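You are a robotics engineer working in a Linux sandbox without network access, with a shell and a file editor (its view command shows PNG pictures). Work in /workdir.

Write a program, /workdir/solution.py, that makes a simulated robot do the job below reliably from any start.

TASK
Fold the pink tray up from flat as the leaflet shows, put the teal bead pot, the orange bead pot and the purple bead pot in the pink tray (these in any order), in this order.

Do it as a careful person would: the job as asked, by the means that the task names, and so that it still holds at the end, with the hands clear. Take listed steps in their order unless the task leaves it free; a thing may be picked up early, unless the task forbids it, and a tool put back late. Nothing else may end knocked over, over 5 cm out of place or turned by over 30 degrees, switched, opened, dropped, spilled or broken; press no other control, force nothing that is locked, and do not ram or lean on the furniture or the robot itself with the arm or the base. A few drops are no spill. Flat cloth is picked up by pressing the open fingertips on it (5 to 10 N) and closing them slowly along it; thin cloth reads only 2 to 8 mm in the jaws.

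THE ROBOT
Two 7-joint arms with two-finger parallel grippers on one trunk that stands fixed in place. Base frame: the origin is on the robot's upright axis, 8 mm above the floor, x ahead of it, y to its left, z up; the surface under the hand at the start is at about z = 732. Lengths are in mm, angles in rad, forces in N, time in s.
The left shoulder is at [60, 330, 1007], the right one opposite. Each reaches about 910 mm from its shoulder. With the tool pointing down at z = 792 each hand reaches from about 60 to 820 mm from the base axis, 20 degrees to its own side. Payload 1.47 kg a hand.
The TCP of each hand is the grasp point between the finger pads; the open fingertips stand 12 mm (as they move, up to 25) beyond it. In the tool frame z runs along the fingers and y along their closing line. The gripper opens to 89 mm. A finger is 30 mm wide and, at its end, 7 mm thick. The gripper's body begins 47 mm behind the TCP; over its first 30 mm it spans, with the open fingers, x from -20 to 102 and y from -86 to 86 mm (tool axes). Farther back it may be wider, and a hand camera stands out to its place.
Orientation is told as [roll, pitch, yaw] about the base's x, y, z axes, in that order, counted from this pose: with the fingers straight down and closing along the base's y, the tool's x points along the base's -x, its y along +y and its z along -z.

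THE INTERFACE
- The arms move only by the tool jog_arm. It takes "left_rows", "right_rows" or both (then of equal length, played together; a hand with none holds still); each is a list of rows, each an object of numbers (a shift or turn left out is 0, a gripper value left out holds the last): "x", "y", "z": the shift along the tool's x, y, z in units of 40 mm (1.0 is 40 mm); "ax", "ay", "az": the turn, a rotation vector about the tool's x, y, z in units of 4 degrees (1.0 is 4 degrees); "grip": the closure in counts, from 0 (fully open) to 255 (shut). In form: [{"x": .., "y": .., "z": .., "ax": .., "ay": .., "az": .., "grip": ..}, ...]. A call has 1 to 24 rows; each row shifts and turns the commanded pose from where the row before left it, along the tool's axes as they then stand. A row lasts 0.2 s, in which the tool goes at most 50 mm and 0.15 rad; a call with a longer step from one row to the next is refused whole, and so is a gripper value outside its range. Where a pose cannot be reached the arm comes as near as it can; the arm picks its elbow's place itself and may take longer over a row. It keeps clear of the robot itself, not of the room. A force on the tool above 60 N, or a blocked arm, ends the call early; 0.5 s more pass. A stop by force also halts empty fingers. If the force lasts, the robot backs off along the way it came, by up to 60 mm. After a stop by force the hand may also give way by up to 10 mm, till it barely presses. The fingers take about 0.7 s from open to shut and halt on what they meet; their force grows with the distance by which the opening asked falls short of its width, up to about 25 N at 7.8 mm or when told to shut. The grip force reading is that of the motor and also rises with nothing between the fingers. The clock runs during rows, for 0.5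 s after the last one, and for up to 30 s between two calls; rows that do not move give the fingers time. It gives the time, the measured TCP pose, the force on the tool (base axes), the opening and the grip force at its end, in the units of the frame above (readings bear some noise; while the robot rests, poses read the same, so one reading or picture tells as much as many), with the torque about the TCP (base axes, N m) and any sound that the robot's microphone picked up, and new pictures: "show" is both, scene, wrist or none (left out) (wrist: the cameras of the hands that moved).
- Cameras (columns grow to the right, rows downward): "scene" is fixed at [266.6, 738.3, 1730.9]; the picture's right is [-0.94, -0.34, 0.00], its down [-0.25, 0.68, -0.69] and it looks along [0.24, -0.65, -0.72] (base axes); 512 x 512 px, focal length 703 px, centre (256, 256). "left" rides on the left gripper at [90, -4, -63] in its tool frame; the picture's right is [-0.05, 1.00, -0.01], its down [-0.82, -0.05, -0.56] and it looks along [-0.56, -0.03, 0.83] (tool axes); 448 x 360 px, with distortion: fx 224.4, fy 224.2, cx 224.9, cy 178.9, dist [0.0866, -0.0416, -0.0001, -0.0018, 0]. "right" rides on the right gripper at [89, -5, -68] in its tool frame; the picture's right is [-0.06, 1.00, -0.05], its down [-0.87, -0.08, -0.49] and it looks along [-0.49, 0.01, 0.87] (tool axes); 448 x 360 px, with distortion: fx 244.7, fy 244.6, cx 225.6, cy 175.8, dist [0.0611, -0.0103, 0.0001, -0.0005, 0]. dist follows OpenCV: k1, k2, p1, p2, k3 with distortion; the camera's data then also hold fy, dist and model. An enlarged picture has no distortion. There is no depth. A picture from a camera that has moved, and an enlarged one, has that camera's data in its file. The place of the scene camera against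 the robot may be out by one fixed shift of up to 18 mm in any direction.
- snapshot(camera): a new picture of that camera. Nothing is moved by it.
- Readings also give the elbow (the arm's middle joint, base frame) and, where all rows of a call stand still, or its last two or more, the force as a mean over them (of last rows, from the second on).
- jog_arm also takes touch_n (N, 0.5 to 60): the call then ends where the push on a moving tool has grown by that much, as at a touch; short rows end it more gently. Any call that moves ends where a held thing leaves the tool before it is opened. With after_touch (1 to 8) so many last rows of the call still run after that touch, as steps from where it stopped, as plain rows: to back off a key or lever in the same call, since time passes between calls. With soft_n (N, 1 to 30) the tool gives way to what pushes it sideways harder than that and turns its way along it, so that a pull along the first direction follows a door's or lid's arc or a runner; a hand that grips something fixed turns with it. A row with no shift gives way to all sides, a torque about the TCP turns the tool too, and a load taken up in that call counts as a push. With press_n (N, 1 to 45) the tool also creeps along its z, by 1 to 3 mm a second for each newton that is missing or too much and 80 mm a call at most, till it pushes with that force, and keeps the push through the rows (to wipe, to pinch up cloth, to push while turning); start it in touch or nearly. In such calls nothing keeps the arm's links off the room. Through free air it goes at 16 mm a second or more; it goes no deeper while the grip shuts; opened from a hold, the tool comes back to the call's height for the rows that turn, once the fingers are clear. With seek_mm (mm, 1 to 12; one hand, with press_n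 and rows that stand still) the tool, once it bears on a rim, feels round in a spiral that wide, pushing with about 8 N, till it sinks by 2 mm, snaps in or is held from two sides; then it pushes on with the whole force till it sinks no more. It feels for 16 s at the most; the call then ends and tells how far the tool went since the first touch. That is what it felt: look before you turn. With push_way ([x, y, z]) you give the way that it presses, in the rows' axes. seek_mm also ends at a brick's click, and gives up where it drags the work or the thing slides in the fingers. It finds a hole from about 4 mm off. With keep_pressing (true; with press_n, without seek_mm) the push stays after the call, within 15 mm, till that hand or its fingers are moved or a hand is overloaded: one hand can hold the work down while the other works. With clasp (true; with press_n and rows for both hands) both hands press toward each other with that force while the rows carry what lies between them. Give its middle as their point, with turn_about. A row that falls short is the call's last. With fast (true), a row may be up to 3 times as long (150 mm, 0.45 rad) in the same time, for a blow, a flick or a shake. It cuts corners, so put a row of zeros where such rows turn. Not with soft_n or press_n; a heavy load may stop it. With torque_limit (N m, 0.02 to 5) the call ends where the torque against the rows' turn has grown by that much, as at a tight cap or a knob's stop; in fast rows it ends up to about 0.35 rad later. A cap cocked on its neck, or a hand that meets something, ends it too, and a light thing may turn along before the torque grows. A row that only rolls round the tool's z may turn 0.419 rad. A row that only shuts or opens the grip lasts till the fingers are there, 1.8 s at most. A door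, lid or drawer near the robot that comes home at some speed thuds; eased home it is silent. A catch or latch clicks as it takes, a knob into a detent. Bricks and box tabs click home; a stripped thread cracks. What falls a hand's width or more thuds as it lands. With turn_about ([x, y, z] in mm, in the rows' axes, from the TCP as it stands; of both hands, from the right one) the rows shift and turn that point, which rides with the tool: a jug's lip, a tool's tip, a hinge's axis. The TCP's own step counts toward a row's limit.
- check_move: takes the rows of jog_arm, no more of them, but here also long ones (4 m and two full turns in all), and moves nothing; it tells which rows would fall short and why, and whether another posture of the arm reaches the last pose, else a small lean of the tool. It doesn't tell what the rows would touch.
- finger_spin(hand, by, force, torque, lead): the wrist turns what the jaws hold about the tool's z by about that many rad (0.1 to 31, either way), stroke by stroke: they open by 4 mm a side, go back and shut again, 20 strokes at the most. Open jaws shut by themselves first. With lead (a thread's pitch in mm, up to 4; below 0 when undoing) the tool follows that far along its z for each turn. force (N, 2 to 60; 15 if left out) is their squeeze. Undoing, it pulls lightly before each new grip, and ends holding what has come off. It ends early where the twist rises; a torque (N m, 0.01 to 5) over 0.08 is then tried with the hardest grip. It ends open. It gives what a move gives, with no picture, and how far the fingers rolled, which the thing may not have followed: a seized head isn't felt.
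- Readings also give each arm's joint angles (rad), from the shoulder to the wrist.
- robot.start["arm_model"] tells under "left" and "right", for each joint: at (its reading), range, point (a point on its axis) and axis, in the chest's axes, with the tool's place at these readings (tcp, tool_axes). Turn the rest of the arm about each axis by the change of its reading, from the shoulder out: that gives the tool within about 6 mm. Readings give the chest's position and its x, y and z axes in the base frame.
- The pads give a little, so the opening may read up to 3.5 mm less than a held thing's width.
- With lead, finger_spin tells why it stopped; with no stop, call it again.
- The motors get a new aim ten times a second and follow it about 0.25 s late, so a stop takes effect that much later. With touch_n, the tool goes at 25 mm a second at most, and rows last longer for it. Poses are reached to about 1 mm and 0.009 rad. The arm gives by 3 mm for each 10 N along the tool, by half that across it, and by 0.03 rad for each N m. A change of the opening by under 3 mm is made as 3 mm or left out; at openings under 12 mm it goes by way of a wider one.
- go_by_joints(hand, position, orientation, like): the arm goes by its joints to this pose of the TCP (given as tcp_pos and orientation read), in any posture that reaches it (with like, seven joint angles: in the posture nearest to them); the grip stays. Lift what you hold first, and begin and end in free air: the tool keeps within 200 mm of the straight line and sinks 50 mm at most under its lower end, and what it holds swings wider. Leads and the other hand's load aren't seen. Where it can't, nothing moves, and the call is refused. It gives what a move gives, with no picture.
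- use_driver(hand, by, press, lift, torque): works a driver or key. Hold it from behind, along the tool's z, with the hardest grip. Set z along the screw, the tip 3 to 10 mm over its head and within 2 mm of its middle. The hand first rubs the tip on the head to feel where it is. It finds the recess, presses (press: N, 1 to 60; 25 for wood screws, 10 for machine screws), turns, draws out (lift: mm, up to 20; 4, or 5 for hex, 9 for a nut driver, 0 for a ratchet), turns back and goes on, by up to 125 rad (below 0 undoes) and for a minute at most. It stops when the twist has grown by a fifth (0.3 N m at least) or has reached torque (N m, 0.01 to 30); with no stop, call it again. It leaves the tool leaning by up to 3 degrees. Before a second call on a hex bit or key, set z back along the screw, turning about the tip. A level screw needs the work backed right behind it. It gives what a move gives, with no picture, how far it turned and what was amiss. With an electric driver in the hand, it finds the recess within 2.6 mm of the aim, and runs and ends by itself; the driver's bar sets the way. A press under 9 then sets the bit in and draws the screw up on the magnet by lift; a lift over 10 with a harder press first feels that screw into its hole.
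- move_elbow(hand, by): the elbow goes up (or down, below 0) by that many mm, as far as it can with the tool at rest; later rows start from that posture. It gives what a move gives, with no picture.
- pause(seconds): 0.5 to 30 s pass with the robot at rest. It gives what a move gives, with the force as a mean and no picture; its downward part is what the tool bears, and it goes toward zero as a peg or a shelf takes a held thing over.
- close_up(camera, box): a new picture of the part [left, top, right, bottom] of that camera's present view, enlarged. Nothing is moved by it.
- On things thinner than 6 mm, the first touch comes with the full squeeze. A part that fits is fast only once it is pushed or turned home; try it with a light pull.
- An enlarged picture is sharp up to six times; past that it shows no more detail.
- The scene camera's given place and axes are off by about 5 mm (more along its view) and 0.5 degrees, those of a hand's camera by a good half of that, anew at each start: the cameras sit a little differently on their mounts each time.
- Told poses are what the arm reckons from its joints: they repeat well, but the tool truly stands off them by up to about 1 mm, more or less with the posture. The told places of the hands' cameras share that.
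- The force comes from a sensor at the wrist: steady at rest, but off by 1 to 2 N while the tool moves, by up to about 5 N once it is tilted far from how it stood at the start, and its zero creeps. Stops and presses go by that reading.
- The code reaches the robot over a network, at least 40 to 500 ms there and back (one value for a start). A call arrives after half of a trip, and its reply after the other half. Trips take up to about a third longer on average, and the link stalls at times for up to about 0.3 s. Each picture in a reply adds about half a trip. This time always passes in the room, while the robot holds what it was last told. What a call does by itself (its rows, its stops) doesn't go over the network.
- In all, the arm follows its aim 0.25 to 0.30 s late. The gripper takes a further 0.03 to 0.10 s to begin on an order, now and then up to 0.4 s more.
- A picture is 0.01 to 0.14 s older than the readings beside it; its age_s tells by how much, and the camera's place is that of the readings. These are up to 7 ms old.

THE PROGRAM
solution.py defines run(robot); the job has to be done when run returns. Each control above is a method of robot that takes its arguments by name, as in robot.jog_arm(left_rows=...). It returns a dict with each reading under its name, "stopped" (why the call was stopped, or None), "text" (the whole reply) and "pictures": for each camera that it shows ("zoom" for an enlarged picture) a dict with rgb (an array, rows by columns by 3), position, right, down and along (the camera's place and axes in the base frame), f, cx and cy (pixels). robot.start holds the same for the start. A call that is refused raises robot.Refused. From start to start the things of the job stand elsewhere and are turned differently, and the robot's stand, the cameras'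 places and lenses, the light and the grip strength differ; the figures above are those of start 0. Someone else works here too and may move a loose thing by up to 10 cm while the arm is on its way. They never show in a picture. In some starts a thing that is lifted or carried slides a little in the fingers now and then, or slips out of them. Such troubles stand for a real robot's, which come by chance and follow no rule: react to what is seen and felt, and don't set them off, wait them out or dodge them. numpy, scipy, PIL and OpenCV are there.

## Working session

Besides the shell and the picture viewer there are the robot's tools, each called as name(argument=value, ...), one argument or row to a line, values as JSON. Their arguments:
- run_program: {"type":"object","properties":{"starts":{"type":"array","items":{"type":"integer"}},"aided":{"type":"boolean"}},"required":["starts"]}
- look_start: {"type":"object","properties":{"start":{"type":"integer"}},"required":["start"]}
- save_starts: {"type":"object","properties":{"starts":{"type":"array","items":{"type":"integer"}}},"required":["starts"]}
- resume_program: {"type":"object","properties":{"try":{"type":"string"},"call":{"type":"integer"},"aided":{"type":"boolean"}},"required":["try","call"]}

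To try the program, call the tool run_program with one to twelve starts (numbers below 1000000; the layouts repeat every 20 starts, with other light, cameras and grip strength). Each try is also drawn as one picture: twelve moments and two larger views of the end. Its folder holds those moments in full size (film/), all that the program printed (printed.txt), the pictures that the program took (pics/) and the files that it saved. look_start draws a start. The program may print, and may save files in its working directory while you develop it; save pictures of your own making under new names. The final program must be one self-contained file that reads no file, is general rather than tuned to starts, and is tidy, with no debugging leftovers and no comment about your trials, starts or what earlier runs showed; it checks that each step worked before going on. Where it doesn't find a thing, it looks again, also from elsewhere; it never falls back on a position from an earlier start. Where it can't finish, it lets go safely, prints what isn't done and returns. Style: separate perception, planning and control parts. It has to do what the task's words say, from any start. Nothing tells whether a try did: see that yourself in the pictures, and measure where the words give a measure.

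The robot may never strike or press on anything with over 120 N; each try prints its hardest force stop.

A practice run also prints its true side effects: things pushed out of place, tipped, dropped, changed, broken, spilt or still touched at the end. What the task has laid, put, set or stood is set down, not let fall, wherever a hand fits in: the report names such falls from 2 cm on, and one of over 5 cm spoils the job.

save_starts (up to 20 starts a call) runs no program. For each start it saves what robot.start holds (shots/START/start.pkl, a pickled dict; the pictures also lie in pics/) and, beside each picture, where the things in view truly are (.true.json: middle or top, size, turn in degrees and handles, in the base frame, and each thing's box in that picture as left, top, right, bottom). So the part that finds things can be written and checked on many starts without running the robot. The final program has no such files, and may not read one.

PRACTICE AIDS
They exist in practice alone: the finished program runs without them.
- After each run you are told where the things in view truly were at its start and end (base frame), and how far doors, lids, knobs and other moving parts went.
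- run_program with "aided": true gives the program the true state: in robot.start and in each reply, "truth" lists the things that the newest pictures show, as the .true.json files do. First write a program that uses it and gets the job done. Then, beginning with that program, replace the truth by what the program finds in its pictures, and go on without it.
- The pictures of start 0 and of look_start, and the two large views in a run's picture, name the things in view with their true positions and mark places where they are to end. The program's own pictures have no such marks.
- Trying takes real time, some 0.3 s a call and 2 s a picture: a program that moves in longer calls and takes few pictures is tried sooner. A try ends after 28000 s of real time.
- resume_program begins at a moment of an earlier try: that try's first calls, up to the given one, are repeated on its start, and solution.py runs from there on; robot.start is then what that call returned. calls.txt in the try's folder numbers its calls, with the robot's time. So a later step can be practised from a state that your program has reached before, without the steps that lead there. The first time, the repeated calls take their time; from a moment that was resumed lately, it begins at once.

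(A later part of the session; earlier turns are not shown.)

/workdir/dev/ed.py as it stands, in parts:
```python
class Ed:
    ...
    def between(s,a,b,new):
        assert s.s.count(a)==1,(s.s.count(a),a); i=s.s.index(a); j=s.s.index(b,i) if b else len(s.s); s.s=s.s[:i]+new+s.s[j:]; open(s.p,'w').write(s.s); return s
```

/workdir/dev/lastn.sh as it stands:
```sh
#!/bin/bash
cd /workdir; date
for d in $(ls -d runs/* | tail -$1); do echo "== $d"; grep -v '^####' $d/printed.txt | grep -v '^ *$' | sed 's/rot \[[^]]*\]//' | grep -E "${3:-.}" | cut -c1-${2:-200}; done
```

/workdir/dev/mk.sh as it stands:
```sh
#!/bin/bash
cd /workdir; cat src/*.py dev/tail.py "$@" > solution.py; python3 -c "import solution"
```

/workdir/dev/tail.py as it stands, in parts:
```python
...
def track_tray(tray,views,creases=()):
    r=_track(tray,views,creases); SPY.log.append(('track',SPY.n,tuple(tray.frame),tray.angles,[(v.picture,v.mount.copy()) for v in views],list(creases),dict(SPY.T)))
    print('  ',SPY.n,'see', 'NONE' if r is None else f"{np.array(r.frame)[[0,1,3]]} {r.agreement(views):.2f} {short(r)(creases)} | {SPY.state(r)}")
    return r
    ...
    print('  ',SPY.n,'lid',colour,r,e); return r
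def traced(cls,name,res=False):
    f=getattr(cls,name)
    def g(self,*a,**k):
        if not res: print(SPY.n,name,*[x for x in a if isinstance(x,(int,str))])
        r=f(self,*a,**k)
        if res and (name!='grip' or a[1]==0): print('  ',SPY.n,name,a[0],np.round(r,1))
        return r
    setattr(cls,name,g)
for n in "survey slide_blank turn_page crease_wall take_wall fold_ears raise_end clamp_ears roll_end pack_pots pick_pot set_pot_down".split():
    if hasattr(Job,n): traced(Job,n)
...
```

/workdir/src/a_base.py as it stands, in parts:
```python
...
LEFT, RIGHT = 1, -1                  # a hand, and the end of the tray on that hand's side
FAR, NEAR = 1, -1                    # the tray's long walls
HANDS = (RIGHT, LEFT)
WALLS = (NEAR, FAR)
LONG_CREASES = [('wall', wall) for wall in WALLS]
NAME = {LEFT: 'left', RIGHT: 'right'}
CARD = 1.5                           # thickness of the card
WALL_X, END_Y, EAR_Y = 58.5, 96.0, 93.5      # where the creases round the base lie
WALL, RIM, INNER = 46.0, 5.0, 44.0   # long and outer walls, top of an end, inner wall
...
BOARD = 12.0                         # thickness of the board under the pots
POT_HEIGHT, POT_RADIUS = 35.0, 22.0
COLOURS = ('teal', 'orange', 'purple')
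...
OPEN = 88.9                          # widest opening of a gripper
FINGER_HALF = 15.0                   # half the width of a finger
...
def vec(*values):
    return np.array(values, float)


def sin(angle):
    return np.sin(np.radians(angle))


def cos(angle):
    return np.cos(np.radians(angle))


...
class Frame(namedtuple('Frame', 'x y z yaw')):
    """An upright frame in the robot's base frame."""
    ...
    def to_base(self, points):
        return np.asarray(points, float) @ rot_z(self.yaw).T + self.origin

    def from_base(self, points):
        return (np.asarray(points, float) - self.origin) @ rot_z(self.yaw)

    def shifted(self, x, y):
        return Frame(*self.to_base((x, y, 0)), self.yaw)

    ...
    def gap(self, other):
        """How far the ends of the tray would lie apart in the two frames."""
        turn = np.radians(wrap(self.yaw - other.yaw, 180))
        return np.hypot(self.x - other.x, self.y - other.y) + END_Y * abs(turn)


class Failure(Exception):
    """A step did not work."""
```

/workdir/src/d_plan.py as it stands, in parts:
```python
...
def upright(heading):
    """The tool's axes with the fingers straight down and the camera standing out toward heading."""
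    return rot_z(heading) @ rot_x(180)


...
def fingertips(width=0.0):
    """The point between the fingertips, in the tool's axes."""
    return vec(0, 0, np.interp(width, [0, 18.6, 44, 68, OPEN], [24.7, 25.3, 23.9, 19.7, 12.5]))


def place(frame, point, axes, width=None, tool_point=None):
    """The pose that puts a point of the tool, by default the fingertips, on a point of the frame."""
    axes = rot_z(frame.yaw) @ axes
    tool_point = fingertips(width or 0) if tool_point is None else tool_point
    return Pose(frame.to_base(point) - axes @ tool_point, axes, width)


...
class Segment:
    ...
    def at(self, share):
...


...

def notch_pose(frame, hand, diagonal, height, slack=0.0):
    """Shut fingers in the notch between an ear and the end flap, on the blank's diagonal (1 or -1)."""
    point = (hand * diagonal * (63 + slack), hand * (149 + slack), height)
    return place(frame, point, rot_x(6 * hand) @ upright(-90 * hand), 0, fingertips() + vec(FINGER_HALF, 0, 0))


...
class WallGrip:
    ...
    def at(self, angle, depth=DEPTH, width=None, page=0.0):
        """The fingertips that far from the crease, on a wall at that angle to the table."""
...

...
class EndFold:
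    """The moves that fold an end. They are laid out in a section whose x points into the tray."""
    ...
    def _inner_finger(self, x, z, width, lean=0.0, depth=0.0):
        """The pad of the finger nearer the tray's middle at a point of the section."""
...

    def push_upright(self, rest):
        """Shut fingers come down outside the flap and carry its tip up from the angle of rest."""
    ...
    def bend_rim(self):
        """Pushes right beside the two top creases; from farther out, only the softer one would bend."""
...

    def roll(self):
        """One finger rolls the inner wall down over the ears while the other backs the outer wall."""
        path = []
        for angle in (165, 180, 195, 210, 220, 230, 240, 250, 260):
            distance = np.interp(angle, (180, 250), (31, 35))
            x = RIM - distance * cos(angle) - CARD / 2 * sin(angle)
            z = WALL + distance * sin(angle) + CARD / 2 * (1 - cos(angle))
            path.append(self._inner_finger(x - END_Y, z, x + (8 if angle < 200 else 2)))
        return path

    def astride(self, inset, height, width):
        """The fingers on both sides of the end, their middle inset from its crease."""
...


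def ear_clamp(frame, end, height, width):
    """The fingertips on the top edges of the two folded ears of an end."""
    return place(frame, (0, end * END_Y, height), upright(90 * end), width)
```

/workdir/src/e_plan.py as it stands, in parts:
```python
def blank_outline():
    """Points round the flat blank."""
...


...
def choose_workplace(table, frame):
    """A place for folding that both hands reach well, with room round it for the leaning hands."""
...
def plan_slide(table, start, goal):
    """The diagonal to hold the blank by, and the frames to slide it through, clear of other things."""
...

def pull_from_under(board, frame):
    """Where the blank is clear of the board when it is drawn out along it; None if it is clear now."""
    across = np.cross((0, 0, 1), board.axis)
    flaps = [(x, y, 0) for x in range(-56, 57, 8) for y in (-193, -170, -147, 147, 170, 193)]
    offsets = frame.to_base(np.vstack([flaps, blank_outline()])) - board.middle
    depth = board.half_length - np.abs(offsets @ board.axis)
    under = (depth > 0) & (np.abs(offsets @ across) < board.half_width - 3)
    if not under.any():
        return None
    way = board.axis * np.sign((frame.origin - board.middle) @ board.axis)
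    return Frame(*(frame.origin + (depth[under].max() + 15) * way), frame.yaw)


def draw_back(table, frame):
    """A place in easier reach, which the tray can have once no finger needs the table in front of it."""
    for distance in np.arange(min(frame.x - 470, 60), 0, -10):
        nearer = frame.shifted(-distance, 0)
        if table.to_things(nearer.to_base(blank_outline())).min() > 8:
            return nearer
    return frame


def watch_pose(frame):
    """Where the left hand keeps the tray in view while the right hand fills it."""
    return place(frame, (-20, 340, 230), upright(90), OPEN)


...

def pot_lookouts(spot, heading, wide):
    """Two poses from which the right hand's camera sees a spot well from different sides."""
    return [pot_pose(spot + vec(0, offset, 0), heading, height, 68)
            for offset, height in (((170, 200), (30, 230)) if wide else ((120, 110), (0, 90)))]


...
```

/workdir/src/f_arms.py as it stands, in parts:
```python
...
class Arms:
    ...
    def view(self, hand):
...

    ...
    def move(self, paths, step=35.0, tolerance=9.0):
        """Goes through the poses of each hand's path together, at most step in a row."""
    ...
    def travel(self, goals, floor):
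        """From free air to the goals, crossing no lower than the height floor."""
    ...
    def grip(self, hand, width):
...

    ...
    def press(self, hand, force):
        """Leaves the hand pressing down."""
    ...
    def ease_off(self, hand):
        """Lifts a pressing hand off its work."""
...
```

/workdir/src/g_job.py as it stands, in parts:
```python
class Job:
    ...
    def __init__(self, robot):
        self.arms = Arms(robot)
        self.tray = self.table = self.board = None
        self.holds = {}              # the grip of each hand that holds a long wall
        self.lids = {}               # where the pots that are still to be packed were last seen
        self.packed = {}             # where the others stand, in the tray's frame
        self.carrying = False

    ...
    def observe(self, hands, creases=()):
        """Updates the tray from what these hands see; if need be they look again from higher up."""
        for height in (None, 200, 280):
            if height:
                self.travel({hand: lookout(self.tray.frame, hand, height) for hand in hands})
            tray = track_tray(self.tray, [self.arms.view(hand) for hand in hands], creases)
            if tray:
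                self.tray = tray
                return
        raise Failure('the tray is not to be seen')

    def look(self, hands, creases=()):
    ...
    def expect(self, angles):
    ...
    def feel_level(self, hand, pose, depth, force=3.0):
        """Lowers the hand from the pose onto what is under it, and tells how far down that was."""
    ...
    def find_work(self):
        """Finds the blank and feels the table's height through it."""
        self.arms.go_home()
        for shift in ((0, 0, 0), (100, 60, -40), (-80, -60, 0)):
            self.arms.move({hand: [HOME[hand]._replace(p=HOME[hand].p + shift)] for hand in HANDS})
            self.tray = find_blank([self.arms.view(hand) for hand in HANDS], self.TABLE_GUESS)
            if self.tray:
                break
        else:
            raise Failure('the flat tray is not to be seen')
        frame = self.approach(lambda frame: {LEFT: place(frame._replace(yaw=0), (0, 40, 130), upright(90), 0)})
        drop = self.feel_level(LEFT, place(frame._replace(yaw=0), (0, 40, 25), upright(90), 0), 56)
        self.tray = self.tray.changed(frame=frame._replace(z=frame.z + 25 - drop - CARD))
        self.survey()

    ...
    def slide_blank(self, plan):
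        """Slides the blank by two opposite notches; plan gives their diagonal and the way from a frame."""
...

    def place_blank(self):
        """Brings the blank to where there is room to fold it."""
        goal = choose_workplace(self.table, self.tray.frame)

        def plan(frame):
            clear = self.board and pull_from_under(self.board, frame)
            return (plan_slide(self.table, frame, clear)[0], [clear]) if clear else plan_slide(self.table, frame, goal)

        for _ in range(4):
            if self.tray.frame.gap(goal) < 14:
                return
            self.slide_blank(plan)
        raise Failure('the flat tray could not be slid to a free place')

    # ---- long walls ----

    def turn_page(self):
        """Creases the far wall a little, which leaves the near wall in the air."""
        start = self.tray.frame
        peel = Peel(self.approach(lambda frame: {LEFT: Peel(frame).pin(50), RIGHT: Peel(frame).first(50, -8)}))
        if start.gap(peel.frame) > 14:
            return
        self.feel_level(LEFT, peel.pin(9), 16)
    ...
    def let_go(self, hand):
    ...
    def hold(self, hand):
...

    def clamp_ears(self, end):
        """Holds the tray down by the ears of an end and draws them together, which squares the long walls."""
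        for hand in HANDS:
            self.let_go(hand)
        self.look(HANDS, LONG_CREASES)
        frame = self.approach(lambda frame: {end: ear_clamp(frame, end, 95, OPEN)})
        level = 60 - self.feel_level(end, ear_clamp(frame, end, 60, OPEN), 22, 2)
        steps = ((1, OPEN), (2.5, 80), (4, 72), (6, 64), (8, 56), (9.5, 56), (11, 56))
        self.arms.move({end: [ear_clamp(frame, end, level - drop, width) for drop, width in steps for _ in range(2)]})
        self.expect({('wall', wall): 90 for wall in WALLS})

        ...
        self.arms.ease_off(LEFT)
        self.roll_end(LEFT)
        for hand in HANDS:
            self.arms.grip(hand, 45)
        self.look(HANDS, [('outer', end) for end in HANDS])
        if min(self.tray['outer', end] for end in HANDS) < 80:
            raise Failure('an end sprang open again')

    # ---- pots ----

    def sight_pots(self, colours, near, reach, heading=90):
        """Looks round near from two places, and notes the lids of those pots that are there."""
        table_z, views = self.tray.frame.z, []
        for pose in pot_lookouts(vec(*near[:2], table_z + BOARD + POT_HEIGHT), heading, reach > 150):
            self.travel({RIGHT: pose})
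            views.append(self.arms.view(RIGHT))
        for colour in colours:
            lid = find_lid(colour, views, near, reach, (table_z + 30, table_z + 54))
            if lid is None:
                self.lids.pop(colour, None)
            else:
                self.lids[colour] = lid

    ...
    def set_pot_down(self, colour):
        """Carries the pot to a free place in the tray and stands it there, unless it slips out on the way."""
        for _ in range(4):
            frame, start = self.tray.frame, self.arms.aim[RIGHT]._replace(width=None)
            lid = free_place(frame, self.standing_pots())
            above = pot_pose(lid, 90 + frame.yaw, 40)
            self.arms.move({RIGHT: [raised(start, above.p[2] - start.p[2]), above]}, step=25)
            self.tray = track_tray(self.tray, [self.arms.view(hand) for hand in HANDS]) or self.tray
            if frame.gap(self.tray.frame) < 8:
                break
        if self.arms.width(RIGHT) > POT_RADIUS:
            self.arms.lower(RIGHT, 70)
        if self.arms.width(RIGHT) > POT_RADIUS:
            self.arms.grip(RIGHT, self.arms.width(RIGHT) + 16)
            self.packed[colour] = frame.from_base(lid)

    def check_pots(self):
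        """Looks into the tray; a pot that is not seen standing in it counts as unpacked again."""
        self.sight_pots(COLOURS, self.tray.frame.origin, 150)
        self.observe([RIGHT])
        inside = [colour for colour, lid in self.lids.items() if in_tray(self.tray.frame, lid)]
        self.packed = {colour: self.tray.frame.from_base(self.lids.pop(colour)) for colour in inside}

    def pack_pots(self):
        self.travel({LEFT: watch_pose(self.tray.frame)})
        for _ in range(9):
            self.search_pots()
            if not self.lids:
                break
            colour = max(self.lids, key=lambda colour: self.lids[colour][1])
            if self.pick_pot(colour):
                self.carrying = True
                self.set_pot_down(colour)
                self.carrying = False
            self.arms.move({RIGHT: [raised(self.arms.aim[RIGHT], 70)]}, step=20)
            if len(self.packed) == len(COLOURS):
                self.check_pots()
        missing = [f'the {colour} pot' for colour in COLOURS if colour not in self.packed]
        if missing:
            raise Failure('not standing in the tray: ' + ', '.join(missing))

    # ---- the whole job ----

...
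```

View /workdir/dev/m.png

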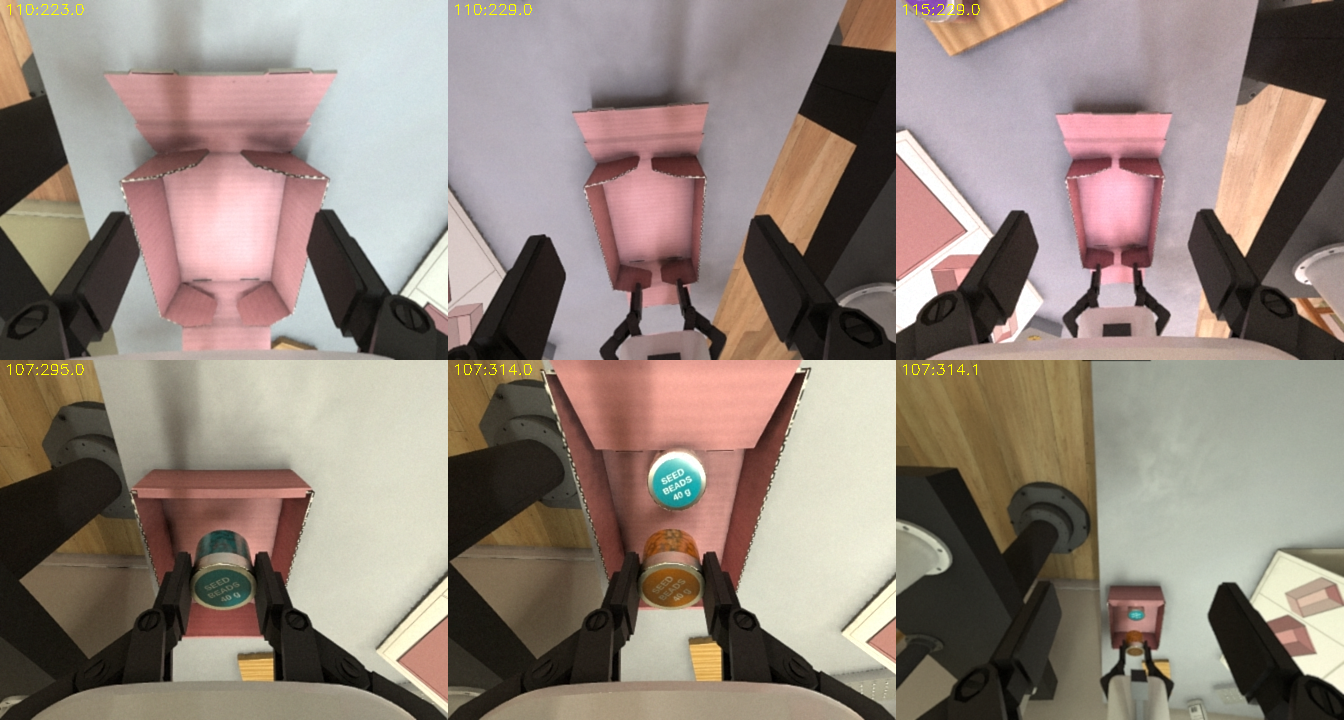

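```bash
cd /workdir && python3 - <<'E'
import sys; sys.path.insert(0,'/workdir/dev'); from ed import Ed
d=Ed('d')
d.between("def ear_clamp(",None,'''def ear_clamp(frame, angle, lift):
    """The left fingertips over the top edges of the left ears, with the far wall at that angle."""
    inset, height = 18.0, 43.3
    x, z = WALL_X + height * cos(angle) - inset * sin(angle), CARD / 2 + height * sin(angle) + inset * cos(angle)
    return place(frame, (x - (WALL_X - inset), END_Y, z + lift), upright(90), 2 * (WALL_X - inset))

''')
d.rep("    def roll(self):",'''    def gather(self):
        """The outer finger stands up an end that was rolled before and has sprung open."""
        steps = ((-46, 95), (-46, 22), (-16, 25), (-2, 30), (-2, 42))
        return [self._inner_finger(x - END_Y + 84, z, 84) for x, z in steps]

    def roll(self):''')
e=Ed('e')
e.between("def pull_from_under(","def draw_back(",'''def board_end(board, frame):
    """A frame on the end of the board that is nearer the tray, with its x along the board."""
    way = board.axis * np.sign((board.middle - frame.origin) @ board.axis)
    return Frame(*(board.middle - board.half_length * way), np.degrees(np.arctan2(way[1], way[0])))


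def pull_from_under(board, frame):
    """Where the blank is clear of the board when it is drawn out along it; None if it is clear now."""
    if not board:
        return None
    end = board_end(board, frame)
    flaps = [(x, y, 0) for x in range(-56, 57, 8) for y in (-193, -170, -147, 147, 170, 193)]
    depth, across, _ = end.from_base(frame.to_base(np.vstack([flaps, blank_outline()]))).T
    under = (depth > 0) & (np.abs(across) < board.half_width - 3)
    if not under.any():
        return None
    return frame._replace(yaw=end.yaw).shifted(-depth[under].max() - 15, 0)._replace(yaw=frame.yaw)


def board_pusher(end, standoff, height):
    """Both fingers side by side before the board's end."""
    return place(end, (-standoff, 0, height), upright(0), 36, fingertips(36) + vec(FINGER_HALF, 0, 0))


''')
g=Ed('g')
g.between("    def place_blank(","    # ---- long walls",'''    def sight_board(self):
        views = self.views_round(self.board.middle, wide=True)
        self.board = find_board(self.table, views, self.tray.frame.z) or self.board

    def free_blank(self):
        """Draws the blank out from under the board, and pushes the board back if it came along."""
        def plan(frame):
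            clear = pull_from_under(self.board, frame) or frame
            return plan_slide(self.table, frame, clear)[0], [clear]

        home = board_end(self.board, self.tray.frame)
        self.slide_blank(plan)
        for _ in range(3):
            self.travel({LEFT: watch_pose(self.tray.frame)})
            self.sight_board()
            end = board_end(self.board, self.tray.frame)
            if home.from_base(end.origin)[0] > -8:
                return
            self.travel({LEFT: base_pose(self.tray.frame, 60), RIGHT: board_pusher(end, 12, 70)})
            self.feel_level(LEFT, base_pose(self.tray.frame, 8), 16, 5)
            self.arms.move({RIGHT: [board_pusher(end, 12, 5)]}, step=15)
            self.arms.move({RIGHT: [board_pusher(home, 0, 5), board_pusher(home, 6, 5)]}, step=5)
            self.arms.ease_off(LEFT)
        raise Failure('the board could not be pushed back to its place')

    def place_blank(self):
        """Brings the blank to where there is room to fold it."""
        goal = choose_workplace(self.table, self.tray.frame)
        for _ in range(6):
            if pull_from_under(self.board, self.tray.frame):
                self.free_blank()
            elif self.tray.frame.gap(goal) > 14:
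                self.slide_blank(lambda frame: plan_slide(self.table, frame, goal))
            else:
                return
        raise Failure('the flat tray could not be slid to a free place')

''')
g.rep("""{LEFT: place(frame._replace(yaw=0), (0, 40, 130), upright(90), 0)})""","""{LEFT: base_pose(frame, 130)})""")
g.rep("""place(frame._replace(yaw=0), (0, 40, 25), upright(90), 0), 56)""","""base_pose(frame, 25), 56)""")
d.rep("def notch_pose(",'''def base_pose(frame, height):
    """The left hand's shut fingers over the blank's base."""
    return place(frame._replace(yaw=0), (0, 40, height), upright(90), 0)


def notch_pose(''')
e.rep("return place(frame, (-20, 340, 230), upright(90), OPEN)","return place(frame._replace(yaw=0), (-20, 340, 260), upright(90), OPEN)")
g.rep("""            tray = track_tray(self.tray, [self.arms.view(hand) for hand in hands], creases)
""","""            self.views = [self.arms.view(hand) for hand in hands]
            tray = track_tray(self.tray, self.views, creases)
""")
g.rep("self.tray = self.table = self.board = None","self.tray = self.table = self.board = self.views = None")
g.between("    def clamp_ears(","    # ---- pots ----",'''    def square_walls(self):
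        """The left hand draws the far wall upright by its ear, and then holds the tray down by both left ears."""
        for _ in range(3):
            self.hold(RIGHT)
            self.arms.move({RIGHT: [self.holds[RIGHT].at(90)]})
            self.look([LEFT], LONG_CREASES)
            frame, angle = self.tray.frame, self.tray['wall', FAR]
            self.travel({LEFT: ear_clamp(frame, angle, 45)})
            level = 8 - self.feel_level(LEFT, ear_clamp(frame, angle, 8), 16, 2)
            self.arms.move({LEFT: [ear_clamp(frame, angle, level - 1.5) for angle in np.linspace(angle, 95, 6)]}, step=2)
            self.arms.press(LEFT, 16)
            self.let_go(RIGHT)
            self.expect(dict.fromkeys(LONG_CREASES, 86))
            self.observe([RIGHT], LONG_CREASES)
            if min(self.tray[crease] for crease in LONG_CREASES) > 82:
                return
            self.arms.ease_off(LEFT)
        raise Failure('the long walls could not be held square')

    def roll_end(self, end):
        """Rolls the end over its ears and squeezes its tabs into their slots."""
        fold, rolled = EndFold(self.tray.frame, end), self.tray['roll', end] > 25
        path = fold.gather() if rolled else fold.push_upright(self.tray['outer', end])
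        self.travel({end: path[0]})
        self.arms.move({end: path[1:]}, step=9)
        self.arms.move({end: fold.roll()[2:] if rolled else fold.bend_rim() + fold.roll()}, step=4)
        self.arms.move({end: [fold.astride(5.7, 12, 0)]}, step=2)
        for _ in range(3):
            self.arms.grip(end, 18)
            self.arms.move({end: [fold.astride(7, 5, 18)]}, step=3)
            self.arms.move({end: [fold.astride(inset, 5, 0) for inset in (6, 4.5, 3, 3)]})
            if self.arms.grip(end, 0) < 7.5:
                break
        self.arms.move({end: [fold.astride(3, 0, 0)]}, step=2)      # so the opening pads drag the tabs down
        self.arms.grip(end, 45)
        self.expect({('outer', end): 90, ('roll', end): 90, **{('ear', wall, end): 90 for wall in WALLS}})

    def close_end(self, end):
        for attempt in range(4):
            self.look([end], [('outer', end), ('roll', end)] if attempt else [('outer', end)])
            if attempt and self.tray['outer', end] > 80:
                return
            self.roll_end(end)
        raise Failure(f'the {NAME[end]} end does not stay locked')

    def close_ends(self):
        self.square_walls()
        self.close_end(RIGHT)
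        fold = EndFold(self.tray.frame, RIGHT)
        self.travel({RIGHT: fold.astride(RIM / 2, 70, 30)})
        self.arms.move({RIGHT: [fold.astride(RIM / 2, 15, 30)]}, step=15)
        if self.arms.grip(RIGHT, 0) < 4:
            raise Failure('the right hand could not grip the locked end')
        self.arms.ease_off(LEFT)
        self.close_end(LEFT)
        self.arms.move({RIGHT: [fold.astride(RIM / 2, 11, 0)]}, step=2)
        self.arms.grip(RIGHT, 45)
        self.check_ends()

    def check_ends(self):
        self.look(HANDS, [('outer', end) for end in HANDS])
        if min(self.tray['outer', end] for end in HANDS) < 80:
            raise Failure('an end sprang open again')

''')
g.between("    def sight_pots(","        for colour in colours:",'''    def views_round(self, spot, wide):
        views = []
        for pose in pot_lookouts(vec(*spot[:2], self.tray.frame.z + BOARD + POT_HEIGHT), wide):
            self.travel({RIGHT: pose})
            views.append(self.arms.view(RIGHT))
        return views

    def sight_pots(self, colours, near, reach, views=None):
        """Notes the lids of those pots that are within reach of near."""
        table_z, views = self.tray.frame.z, views or self.views_round(near, wide=reach > 150)
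''')
e.rep("def pot_lookouts(spot, heading, wide)","def pot_lookouts(spot, wide)").rep("vec(0, offset, 0), heading, height, 68)","vec(0, offset, 0), 90, height, 68)")
g.rep("""        self.sight_pots(COLOURS, self.tray.frame.origin, 150)
        self.observe([RIGHT])
""","""        self.check_ends()
        self.sight_pots(COLOURS, self.tray.frame.origin, 150, self.views)
""")
g.rep("""        self.travel({LEFT: watch_pose(self.tray.frame)})
        for _ in range(9):
""","""        for _ in range(9):
            self.travel({LEFT: watch_pose(self.tray.frame)})
""")
g.rep("""                self.check_pots()
        missing = [f'the {colour} pot' for colour in COLOURS if colour not in self.packed]
        if missing:
            raise Failure('not standing in the tray: ' + ', '.join(missing))
""","""                self.check_pots()
            if len(self.packed) == len(COLOURS):
                return
        missing = [f'the {colour} pot' for colour in COLOURS if colour not in self.packed]
        raise Failure('not standing in the tray: ' + ', '.join(missing))
""")
g.rep("""            self.tray = track_tray(self.tray, [self.arms.view(hand) for hand in HANDS]) or self.tray
            if frame.gap(self.tray.frame) < 8:
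                break
""","""            seen = track_tray(self.tray, [self.arms.view(hand) for hand in HANDS])
            if not seen or frame.gap(seen.frame) < 12:
                break
            self.tray = seen
""")
E
sed -i 's/clamp_ears/square_walls free_blank/' dev/tail.py
python3 - <<'E'
p='/workdir/dev/tail.py'; s=open(p).read()
s=s.replace("def traced(","""_board=find_board
def find_board(*a):
    r=_board(*a); t=SPY.T.get('pot board'); print('  ',SPY.n,'board',r and (r.middle[:2],r.axis[:2],round(r.half_length),round(r.half_width)),t and t['centre']); return r
def traced(""")
open(p,'w').write(s)
E
dev/mk.sh
```

```text
(no output)
```

run_program(
  starts=[107,110,116,112],
  aided=true,
)

```text
start 107: the program ran to its end; ended at 426 s after 256 calls; force stops 0; side effects: none; picture: runs/052_start107/film.png
truly, at the start (base frame, mm): pink tray middle [585.0, 98.0, 736.0], turned -87.0 degrees; bead pot middle [564.0, -162.0, 766.0], turned 33.0 degrees; pink tray inside top [589.0, 99.0, 737.0], turned -87.0 degrees; bead pot middle [589.0, -242.0, 766.0], turned 52.0 degrees; bead pot middle [583.0, -318.0, 766.0], turned 117.0 degrees; pink tray left front ear middle [499.0, 213.0, 736.0], turned to -0.0 degrees (shut 90.0, open 0.0); pink tray front wall middle [504.0, 94.0, 736.0], turned to -0.0 degrees (shut 90.0, open 0.0); pink tray left outer wall middle [579.0, 217.0, 736.0], turned to 0.0 degrees (shut 90.0, open 0.0); pink tray left wall top middle [578.0, 243.0, 736.0], turned to -0.0 degrees (shut 90.0, open 0.0); pink tray left inner wall middle [576.0, 267.0, 736.0], turned to -0.0 degrees (shut 90.0, open 0.0); pink tray right front ear middle [512.0, -24.0, 736.0], turned to -0.0 degrees (shut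 90.0, open 0.0); pink tray right outer wall middle [592.0, -20.0, 736.0], turned to 0.0 degrees (shut 90.0, open 0.0); pink tray left back ear middle [659.0, 221.0, 736.0], turned to 0.0 degrees (shut 90.0, open 0.0); pink tray back wall middle [667.0, 103.0, 736.0], turned to -0.0 degrees (shut 90.0, open 0.0); bottle of distilled water middle [474.0, -459.0, 831.0], turned -75.0 degrees; pink tray right wall top middle [593.0, -46.0, 736.0], turned to -0.0 degrees (shut 90.0, open 0.0)
truly, at the end (base frame, mm): pink tray middle [486.0, 105.0, 736.0], turned -91.0 degrees; bead pot middle [564.0, -162.0, 766.0], turned 33.0 degrees; pink tray inside top [490.0, 105.0, 737.0], turned -91.0 degrees; bead pot middle [589.0, -242.0, 766.0], turned 52.0 degrees; bead pot middle [583.0, -318.0, 766.0], turned 117.0 degrees; pink tray right wall top middle [484.0, -21.0, 773.0], turned to 40.3 degrees (shut 90.0, open 0.0); pink tray right inner wall middle [485.0, -1.0, 787.0], turned to 62.3 degrees (shut 90.0, open 0.0); pink tray left front ear middle [444.0, 206.0, 765.0], turned to 75.7 degrees (shut 90.0, open 0.0); pink tray left back ear middle [531.0, 205.0, 765.0], turned to 75.3 degrees (shut 90.0, open 0.0); pink tray left outer wall middle [488.0, 224.0, 741.0], turned to 10.9 degrees (shut 90.0, open 0.0); pink tray left wall top middle [488.0, 249.0, 745.0], turned to -1.2 degrees (shut 90.0, open 0.0); pink tray right outer wall middle [485.0, -6.0, 754.0], turned to 48.3 degrees (shut 90.0, open 0.0); pink tray right front ear middle [441.0, 5.0, 765.0], turned to 71.9 degrees (shut 90.0, open 0.0); pink tray right back ear middle [529.0, 4.0, 765.0], turned to 71.9 degrees (shut 90.0, open 0.0); pink tray left inner wall middle [488.0, 273.0, 749.0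], turned to -0.6 degrees (shut 90.0, open 0.0); pink tray front wall middle [419.0, 106.0, 758.0], turned to 68.3 degrees (shut 90.0, open 0.0)
truly, parts that move: pink tray left front ear turns from 90 (shut) to 0 (open) degrees: -0 at the start, -0.1 to 120 on the way, 75.7 at the end; pink tray front wall turns from 90 (shut) to 0 (open) degrees: -0 at the start, -0 to 135.7 on the way, 68.3 at the end; pink tray left outer wall turns from 90 (shut) to 0 (open) degrees: 0 at the start, 0 to 41.4 on the way, 10.9 at the end; pink tray left wall top turns from 90 (shut) to 0 (open) degrees: -0 at the start, -1.2 to 8 on the way, -1.2 at the end; pink tray left inner wall turns from 90 (shut) to 0 (open) degrees: -0 at the start, -0.6 to 7.2 on the way, -0.6 at the end; pink tray right front ear turns from 90 (shut) to 0 (open) degrees: -0 at the start, -0.1 to 121.1 on the way, 71.9 at the end; pink tray right outer wall turns from 90 (shut) to 0 (open) degrees: 0 at the start, 0 to 90.5 on the way, 48.3 at the end; pink tray left back ear turns from 90 (shut) to 0 (open) degrees: 0 at the start, -0.3 to 120.8 on the way, 75.3 at the end

start 110: the program ran to its end; ended at 455 s after 257 calls; force stops 0; side effects: none; picture: runs/052_start110/film.png
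truly, at the start (base frame, mm): pink tray middle [533.0, 40.0, 745.0], turned -109.0 degrees; bead pot middle [585.0, -245.0, 774.0], turned -81.0 degrees; pink tray inside top [536.0, 39.0, 746.0], turned -109.0 degrees; bead pot middle [528.0, -322.0, 774.0], turned 127.0 degrees; bead pot middle [488.0, -394.0, 774.0], turned 106.0 degrees; glue bottle middle [317.0, -499.0, 832.0], turned 110.0 degrees; pot board middle [533.0, -310.0, 750.0], turned 149.0 degrees; pink tray front wall middle [456.0, 68.0, 745.0], turned to -0.0 degrees (shut 90.0, open 0.0); spray bottle middle [626.0, -504.0, 879.0], turned -154.0 degrees; pink tray right front ear middle [418.0, -45.0, 745.0], turned to -0.0 degrees (shut 90.0, open 0.0); pink tray left front ear middle [497.0, 179.0, 745.0], turned to -0.0 degrees (shut 90.0, open 0.0); pink tray right outer wall middle [493.0, -72.0, 745.0], turned to 0.0 degrees (shut 90.0, open 0.0); pink tray right wall top middle [485.0, -96.0, 745.0], turned to -0.0 degrees (shut 90.0, open 0.0); pink tray left outer wall middle [572.0, 153.0, 745.0], turned to 0.0 degrees (shut 90.0, open 0.0); pink tray right inner wall middle [476.0, -119.0, 745.0], turned to -0.0 degrees (shut 90.0, open 0.0); pink tray left wall top middle [581.0, 176.0, 745.0], turned to -0.0 degrees (shut 90.0, open 0.0)
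truly, at the end (base frame, mm): pink tray middle [478.0, 41.0, 745.0], turned -90.0 degrees; bead pot middle [585.0, -245.0, 774.0], turned -81.0 degrees; pink tray inside top [482.0, 41.0, 746.0], turned -90.0 degrees; bead pot middle [528.0, -322.0, 774.0], turned 127.0 degrees; pink tray right inner wall middle [478.0, -67.0, 800.0], turned to 62.4 degrees (shut 90.0, open 0.0); pink tray right wall top middle [478.0, -84.0, 784.0], turned to 26.5 degrees (shut 90.0, open 0.0); pink tray right front ear middle [431.0, -59.0, 776.0], turned to 74.8 degrees (shut 90.0, open 0.0); pink tray right outer wall middle [478.0, -69.0, 763.0], turned to 51.6 degrees (shut 90.0, open 0.0); pink tray left front ear middle [431.0, 140.0, 776.0], turned to 76.2 degrees (shut 90.0, open 0.0); pink tray left back ear middle [522.0, 142.0, 775.0], turned to 73.5 degrees (shut 90.0, open 0.0); pink tray left wall top middle [478.0, 184.0, 756.0], turned to 0.8 degrees (shut 90.0, open 0.0); pink tray left outer wall middle [478.0, 159.0, 750.0], turned to 12.8 degrees (shut 90.0, open 0.0); pink tray right back ear middle [522.0, -58.0, 775.0], turned to 76.8 degrees (shut 90.0, open 0.0); pink tray left inner wall middle [478.0, 208.0, 762.0], turned to 1.1 degrees (shut 90.0, open 0.0); pink tray front wall middle [409.0, 41.0, 766.0], turned to 62.8 degrees (shut 90.0, open 0.0); pink tray back wall middle [545.0, 41.0, 766.0], turned to 67.0 degrees (shut 90.0, open 0.0)
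truly, parts that move: pink tray front wall turns from 90 (shut) to 0 (open) degrees: -0 at the start, -0 to 135.6 on the way, 62.8 at the end; pink tray right front ear turns from 90 (shut) to 0 (open) degrees: -0 at the start, -0.1 to 122.2 on the way, 74.8 at the end; pink tray left front ear turns from 90 (shut) to 0 (open) degrees: -0 at the start, -0.1 to 119.3 on the way, 76.2 at the end; pink tray right outer wall turns from 90 (shut) to 0 (open) degrees: 0 at the start, 0 to 90.3 on the way, 51.6 at the end; pink tray right wall top turns from 90 (shut) to 0 (open) degrees: -0 at the start, -0 to 75.2 on the way, 26.5 at the end; pink tray left outer wall turns from 90 (shut) to 0 (open) degrees: 0 at the start, 0 to 41.2 on the way, 12.8 at the end; pink tray right inner wall turns from 90 (shut) to 0 (open) degrees: -0 at the start, -0 to 109.4 on the way, 62.4 at the end; pink tray left wall top turns from 90 (shut) to 0 (open) degrees: -0 at the start, -0 to 8.4 on the way, 0.8 at the end

start 116: the program ran to its end; ended at 640 s after 315 calls; force stops 0; side effects: bead pot board was pushed out of place; picture: runs/052_start116/film.png
truly, at the start (base frame, mm): pink tray middle [614.0, 21.0, 741.0], turned -115.0 degrees; bead pot middle [545.0, -324.0, 769.0], turned -20.0 degrees; pink tray inside top [618.0, 19.0, 742.0], turned -115.0 degrees; bead pot middle [523.0, -244.0, 770.0], turned 79.0 degrees; bead pot middle [531.0, -166.0, 771.0], turned -35.0 degrees; pink tray front wall middle [540.0, 55.0, 741.0], turned to -0.0 degrees (shut 90.0, open 0.0); pink tray left front ear middle [591.0, 162.0, 741.0], turned to 0.0 degrees (shut 90.0, open 0.0); pink tray right front ear middle [492.0, -53.0, 741.0], turned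 to -0.0 degrees (shut 90.0, open 0.0); pink tray left outer wall middle [664.0, 129.0, 741.0], turned to 0.0 degrees (shut 90.0, open 0.0); pot board middle [536.0, -242.0, 747.0], turned 4.0 degrees; pink tray right outer wall middle [564.0, -87.0, 741.0], turned to -0.1 degrees (shut 90.0, open 0.0); pink tray left wall top middle [674.0, 152.0, 741.0], turned to 0.0 degrees (shut 90.0, open 0.0); pink tray right inner wall middle [543.0, -133.0, 741.0], turned to 0.1 degrees (shut 90.0, open 0.0); pink tray right wall top middle [554.0, -110.0, 741.0], turned to 0.0 degrees (shut 90.0, open 0.0); pink tray left inner wall middle [685.0, 175.0, 741.0], turned to 0.0 degrees (shut 90.0, open 0.0); pink tray back wall middle [688.0, -13.0, 741.0], turned to -0.0 degrees (shut 90.0, open 0.0)
truly, at the end (base frame, mm): pink tray middle [511.0, 116.0, 741.0], turned -91.0 degrees; bead pot middle [634.0, -301.0, 757.0], turned -16.0 degrees; pink tray inside top [515.0, 116.0, 742.0], turned -91.0 degrees; bead pot middle [667.0, -228.0, 757.0], turned 83.0 degrees; bead pot middle [726.0, -165.0, 757.0], turned -43.0 degrees; pink tray right inner wall middle [509.0, -11.0, 780.0], turned to 62.6 degrees (shut 90.0, open 0.0); pink tray right wall top middle [509.0, -24.0, 760.0], turned to 43.7 degrees (shut 90.0, open 0.0); pink tray left front ear middle [470.0, 217.0, 770.0], turned to 74.2 degrees (shut 90.0, open 0.0); pink tray right front ear middle [467.0, 17.0, 770.0], turned to 76.4 degrees (shut 90.0, open 0.0); pink tray right back ear middle [551.0, 16.0, 769.0], turned to 75.2 degrees (shut 90.0, open 0.0); pink tray right outer wall middle [509.0, -1.0, 749.0], turned to 20.4 degrees (shut 90.0, open 0.0); pink tray left back ear middle [554.0, 216.0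, 769.0], turned to 73.4 degrees (shut 90.0, open 0.0); pink tray left outer wall middle [512.0, 234.0, 746.0], turned to 11.8 degrees (shut 90.0, open 0.0); pink tray left wall top middle [513.0, 259.0, 751.0], turned to 6.2 degrees (shut 90.0, open 0.0); pink tray left inner wall middle [513.0, 283.0, 760.0], turned to 1.3 degrees (shut 90.0, open 0.0); pink tray front wall middle [444.0, 117.0, 763.0], turned to 70.8 degrees (shut 90.0, open 0.0)
truly, parts that move: pink tray front wall turns from 90 (shut) to 0 (open) degrees: -0 at the start, -0 to 135 on the way, 70.8 at the end; pink tray left front ear turns from 90 (shut) to 0 (open) degrees: 0 at the start, -0.1 to 116.7 on the way, 74.2 at the end; pink tray right front ear turns from 90 (shut) to 0 (open) degrees: -0 at the start, -0.3 to 121.7 on the way, 76.4 at the end; pink tray left outer wall turns from 90 (shut) to 0 (open) degrees: 0 at the start, 0 to 40.9 on the way, 11.8 at the end; pink tray right outer wall turns from 90 (shut) to 0 (open) degrees: -0.1 at the start, -2.5 to 90.5 on the way, 20.4 at the end; pink tray left wall top turns from 90 (shut) to 0 (open) degrees: 0 at the start, 0 to 11.2 on the way, 6.2 at the end; pink tray right inner wall turns from 90 (shut) to 0 (open) degrees: 0.1 at the start, -3.3 to 108.1 on the way, 62.6 at the end; pink tray right wall top turns from 90 (shut) to 0 (open) degrees: 0 at the start, -3.5 to 79.9 on the way, 43.7 at the end

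start 112: the program ran to its end; ended at 576 s after 307 calls; force stops 0; side effects: none; picture: runs/052_start112/film.png
truly, at the start (base frame, mm): pink tray middle [491.0, 143.0, 746.0], turned 107.0 degrees; bead pot middle [507.0, -328.0, 775.0], turned 82.0 degrees; pink tray inside top [488.0, 142.0, 747.0], turned 107.0 degrees; bead pot middle [525.0, -257.0, 775.0], turned -15.0 degrees; bead pot middle [548.0, -159.0, 775.0], turned 175.0 degrees; pink tray back wall middle [413.0, 120.0, 746.0], turned to -0.0 degrees (shut 90.0, open 0.0); pink tray right back ear middle [381.0, 234.0, 746.0], turned to -0.0 degrees (shut 90.0, open 0.0); pink tray right outer wall middle [457.0, 257.0, 746.0], turned to 0.0 degrees (shut 90.0, open 0.0); pink tray right wall top middle [450.0, 281.0, 746.0], turned to -0.0 degrees (shut 90.0, open 0.0); pot board middle [520.0, -250.0, 751.0], turned -13.0 degrees; pink tray right inner wall middle [443.0, 305.0, 746.0], turned to -0.0 degrees (shut 90.0, open 0.0); pink tray front wall middle [570.0, 166.0, 746.0], turned to -0.0 degrees (shut 90.0, open 0.0); pink tray right front ear middle [534.0, 280.0, 746.0], turned to -0.0 degrees (shut 90.0, open 0.0); pink tray left back ear middle [448.0, 6.0, 746.0], turned to 0.0 degrees (shut 90.0, open 0.0); pink tray left outer wall middle [525.0, 29.0, 746.0], turned to 0.0 degrees (shut 90.0, open 0.0); pink tray left wall top middle [532.0, 5.0, 746.0], turned to -0.0 degrees (shut 90.0, open 0.0)
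truly, at the end (base frame, mm): pink tray middle [462.0, 111.0, 746.0], turned 92.0 degrees; pink tray inside top [458.0, 110.0, 747.0], turned 92.0 degrees; bead pot middle [525.0, -257.0, 775.0], turned -15.0 degrees; bead pot middle [548.0, -159.0, 775.0], turned 175.0 degrees; pink tray left inner wall middle [467.0, -53.0, 769.0], turned to -1.5 degrees (shut 90.0, open 0.0); pink tray left back ear middle [420.0, 2.0, 773.0], turned to 57.3 degrees (shut 90.0, open 0.0); pink tray left front ear middle [511.0, 5.0, 773.0], turned to 57.1 degrees (shut 90.0, open 0.0); pink tray left wall top middle [467.0, -32.0, 755.0], turned to 28.0 degrees (shut 90.0, open 0.0); pink tray left outer wall middle [466.0, -8.0, 749.0], turned to 9.3 degrees (shut 90.0, open 0.0); pink tray right back ear middle [415.0, 210.0, 774.0], turned to 73.6 degrees (shut 90.0, open 0.0); pink tray right front ear middle [501.0, 213.0, 774.0], turned to 72.5 degrees (shut 90.0, open 0.0); pink tray right inner wall middle [456.0, 272.0, 771.0], turned to 1.3 degrees (shut 90.0, open 0.0); pink tray right outer wall middle [457.0, 229.0, 749.0], turned to 9.2 degrees (shut 90.0, open 0.0); pink tray right wall top middle [457.0, 254.0, 755.0], turned to 30.7 degrees (shut 90.0, open 0.0); pink tray back wall middle [396.0, 108.0, 768.0], turned to 70.8 degrees (shut 90.0, open 0.0); pink tray front wall middle [528.0, 113.0, 768.0], turned to 70.9 degrees (shut 90.0, open 0.0)
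truly, parts that move: pink tray back wall turns from 90 (shut) to 0 (open) degrees: -0 at the start, -0 to 135.7 on the way, 70.8 at the end; pink tray right back ear turns from 90 (shut) to 0 (open) degrees: -0 at the start, -0.1 to 117.1 on the way, 73.6 at the end; pink tray right outer wall turns from 90 (shut) to 0 (open) degrees: 0 at the start, 0 to 27.2 on the way, 9.2 at the end; pink tray right wall top turns from 90 (shut) to 0 (open) degrees: -0 at the start, -0 to 31 on the way, 30.7 at the end; pink tray right inner wall turns from 90 (shut) to 0 (open) degrees: -0 at the start, -0 to 10.2 on the way, 1.3 at the end; pink tray front wall turns from 90 (shut) to 0 (open) degrees: -0 at the start, -0 to 136 on the way, 70.9 at the end; pink tray right front ear turns from 90 (shut) to 0 (open) degrees: -0 at the start, -0.3 to 118.8 on the way, 72.5 at the end; pink tray left back ear turns from 90 (shut) to 0 (open) degrees: 0 at the start, -0.2 to 119.6 on the way, 57.3 at the end
```

```bash
cd /workdir && dev/lastn.sh 4 130 'STOP|SOUND|Stopped|FAILED|folded|board'
```

```text
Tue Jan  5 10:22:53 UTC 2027
== runs/052_start107
   32 board (array([ 582. , -240.1]), array([-0.2,  1. ]), 125, 45) [583.0, -239.0, 742.0]
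  STOP 244 stopped in row 4 (left hand): the held thing left the tool; the commanded pose is now the 
  STOP 246 stopped (left hand): the held thing left the tool; the commanded pose is now the measured 
Stopped: the right hand could not grip the locked end. Not done: roll the ends over and lock them; put the pots in.
== runs/052_start110
   32 board (array([ 536.5, -307.6]), array([0.5, 0.9]), 127, 45) [533.0, -310.0, 750.0]
  STOP 242 stopped in row 4 (left hand): the held thing left the tool; the commanded pose is now the 
Stopped: the right hand fell short of its goal. Not done: roll the ends over and lock them; put the pots in.
== runs/052_start112
   32 board (array([ 517.4, -250. ]), array([0.2, 1. ]), 134, 39) [520.0, -250.0, 751.0]
Stopped: the right end does not stay locked. Not done: roll the ends over and lock them; put the pots in.
  STOP 306 stopped in row 2 (left hand): the held thing left the tool; the commanded pose is now the 
== runs/052_start116
   35 board (array([ 534.4, -240.2]), array([-0.1,  1. ]), 130, 44) [536.0, -242.0, 747.0]
   65 board (array([ 536.9, -183.4]), array([-0.1,  1. ]), 130, 39) [536.0, -185.0, 747.0]
   85 board (array([ 537.4, -238. ]), array([-0.1,  1. ]), 130, 39) [537.0, -240.0, 747.0]
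Stopped: the right hand could not grip the locked end. Not done: roll the ends over and lock them; put the pots in.
```

```bash
cd /workdir && f(){ grep -v '^ *$' runs/052_start$1/printed.txt | sed 's/; the commanded.*//'; }; for s in 107 110 116; do echo == $s; f $s | sed -n '/square_walls/,$p' | cut -c1-140; done; echo == 112; f 112 | sed -n '/raise_end -1/,$p' | cut -c1-140; echo == 116; f 116 | sed -n '/free_blank/,/crease_wall/p' | grep -v feel | cut -c1-100
```

```text
== 107
212 square_walls
   215 see [487.6 119.9  -0.5] 0.98 wn90 wf67 | err[-0.4 -0.1 -0.5] efL75 efR75 enL85 enR85 oR38 wf68 wn89
   220 feel_level 1 9.3
   228 see [485.7 115.6   0.2] 0.92 wn94 wf92 | err[-1.3 -4.4  0.2] efL75 enL82 enR88 oR35 wf92 wn92
   230 see [485.6 119.5   0.2] 0.90 oR37 | err[-1.4 -0.5  0.2] efL75 enL82 enR88 oR35 wf92 wn92
230 roll_end -1
   241 grip -1 6.3
  STOP 244 stopped in row 4 (left hand): the held thing left the tool
  STOP 246 stopped (left hand): the held thing left the tool
   248 see [494.4  46.9  -7.2] 0.94 oR99 rR-2 | err[  8.4 -23.1  -8.2] efL75 efR76 enL75 enR76 iR63 oL13 tR39 wf71 wn70
   253 grip -1 0.0
Stopped: the right hand could not grip the locked end. Not done: roll the ends over and lock them; put the pots in.
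== 110
210 square_walls
   213 see [474.9  60.9   1. ] 0.98 wn91 wf68 | err[-0.1  1.9  0. ] efL73 efR77 enL86 enR85 oL40 oR38 wf67 wn89
   218 feel_level 1 8.6
   226 see [474.1  55.5   1. ] 0.90 wn93 wf93 | err[ 0.1 -3.5  0. ] efL73 efR88 enL82 enR88 oR37 wf92 wn92
   228 see [474.2  59.2   1. ] 0.89 oR39 | err[0.2 0.2 0. ] efL73 efR88 enL82 enR88 oR37 wf92 wn92
228 roll_end -1
   239 grip -1 6.4
  STOP 242 stopped in row 4 (left hand): the held thing left the tool
   246 see [460.4  35.7  -0.3] 0.94 oR41 rR92 | err[-16.6   8.7  -0.3] efL74 efR77 enL76 enR75 iR62 oL15 oR51 tR40 wf71 wn71
246 roll_end -1
Stopped: the right hand fell short of its goal. Not done: roll the ends over and lock them; put the pots in.
== 116
272 square_walls
   275 see [510.8 112.4  -1.5] 0.89 wn92 wf69 | err[ 0.8  2.4 -0.5] efL74 efR75 enL86 enR86 oR39 tL6 wf68 wn90
   280 feel_level 1 8.3
   288 see [509.6 106.2  -1.3] 0.90 wn93 wf92 | err[ 0.6 -3.8 -0.3] efL73 efR88 enL84 oR37 tL6 wf92 wn92
   290 see [510.  109.2  -1.3] 0.90 oR39 | err[ 1.  -0.8 -0.3] efL73 enL84 enR88 oR37 tL6 wf92 wn92
290 roll_end -1
   301 grip -1 6.3
   307 see [510.9  78.   -1.1] 0.90 oR111 rR90 | err[ -0.1 -31.   -0.1] efL74 enL84 enR89 iR63 oR52 tL6 tR44 wf92 wn92
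   312 grip -1 0.0
Stopped: the right hand could not grip the locked end. Not done: roll the ends over and lock them; put the pots in.
== 112
171 raise_end -1
   173 see [458.7 112.1   2.2] 1.00 oR-1 | err[-1.3 -0.9  0.2] efL74 efR74 enL74 enR74 wf85 wn65
   184 see [460.3 112.6   1.9] 1.00 oR-1 | err[-1.7 -0.4 -0.1] efL74 efR74 enL73 enR74 wf86 wn65
   195 see [460.8 112.9   2. ] 0.98 oR41 | err[-1.2 -0.1 -0. ] efL74 efR77 enL73 enR74 tR28 wf86 wn65
195 raise_end 1
195 take_wall -1 6
   197 see [461.7 113.    1.9] 0.98 wn65 wf87 | err[-0.3  0.  -0.1] efL74 efR77 enL73 enR74 tR28 wf86 wn65
   202 grip -1 2.0
   210 see [461.8 112.5   1.8] 0.98 oL1 | err[ 0.8  0.5 -0.2] efL74 efR74 enL73 enR74 oR22 tR28 wf71 wn86
   221 see [462.5 112.4   1.8] 0.97 oL44 | err[ 1.5  0.4 -0.2] efL74 efR74 enL76 enR74 oR22 tL31 tR28 wf69 wn86
221 square_walls
   224 see [460.7 111.6   1.2] 0.94 wn92 wf66 | err[-1.3 -0.4 -0.8] efL74 efR74 enL75 enR73 oR10 tL31 tR28 wf69 wn89
   229 feel_level 1 8.8
   237 see [461.5 108.9   1.3] 0.91 wn92 wf95 | err[ 0.5 -2.1 -0.7] efL72 efR74 enL77 enR74 tL31 tR28 wf92 wn92
   239 see [461.4 112.7   1.3] 0.94 oR14 | err[ 0.4  1.7 -0.7] efL72 efR74 enL77 enR74 tL31 tR28 wf92 wn92
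239 roll_end -1
   251 grip -1 0.0
   257 see [461.8 109.6   1.1] 0.94 oR1 rR19 | err[ 0.8 -1.4 -0.9] efL73 efR56 enL78 enR57 tL31 tR38 wf92 wn92
257 roll_end -1
   269 grip -1 0.0
   275 see [462.4  79.7   1.2] 0.95 oR-0 rR77 | err[  1.4 -31.3  -0.8] efL73 efR53 enL78 enR54 tL31 tR38 wf92 wn92
275 roll_end -1
   285 grip -1 5.1
   291 see [463.3  76.4   1.3] 0.95 oR-6 rR76 | err[  1.3 -34.6  -0.7] efL73 efR59 enL78 enR59 tL31 tR29 wf92 wn92
291 roll_end -1
   301 grip -1 3.1
Stopped: the right end does not stay locked. Not done: roll the ends over and lock them; put the pots in.
  STOP 306 stopped in row 2 (left hand): the held thing left the tool
== 116
35 free_blank
35 slide_blank
   41 see [615.2  21.1 -24.6] 0.92  | err[1.2 0.1 0.4] 
   54 see [609.   94.6 -24.3] 0.95  | err[ 1.   0.6 -0.3] 
   65 board (array([ 536.9, -183.4]), array([-0.1,  1. ]), 130, 39) [536.0, -185.0, 747.0]
   85 board (array([ 537.4, -238. ]), array([-0.1,  1. ]), 130, 39) [537.0, -240.0, 747.0]
85 slide_blank
   91 see [608.6  49.  -23. ] 0.98  | err[0.6 0.  0. ] 
   97 see [608.1  48.2 -22.9] 0.97  | err[ 0.1 -0.8  0.1] 
   111 see [552.  110.2  -0.4] 0.98  | err[ 1.   0.2 -0.4] 
111 turn_page
   117 see [551.2 108.6  -0.4] 1.00  | err[ 0.2 -1.4 -0.4] 
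   134 see [564.5 108.7  -1. ] 0.97 p29 | err[-6.5 -1.3  0. ] iR-2 tR-2 wf28
   139 grip -1 2.1
145 crease_wall -1 90 105
```

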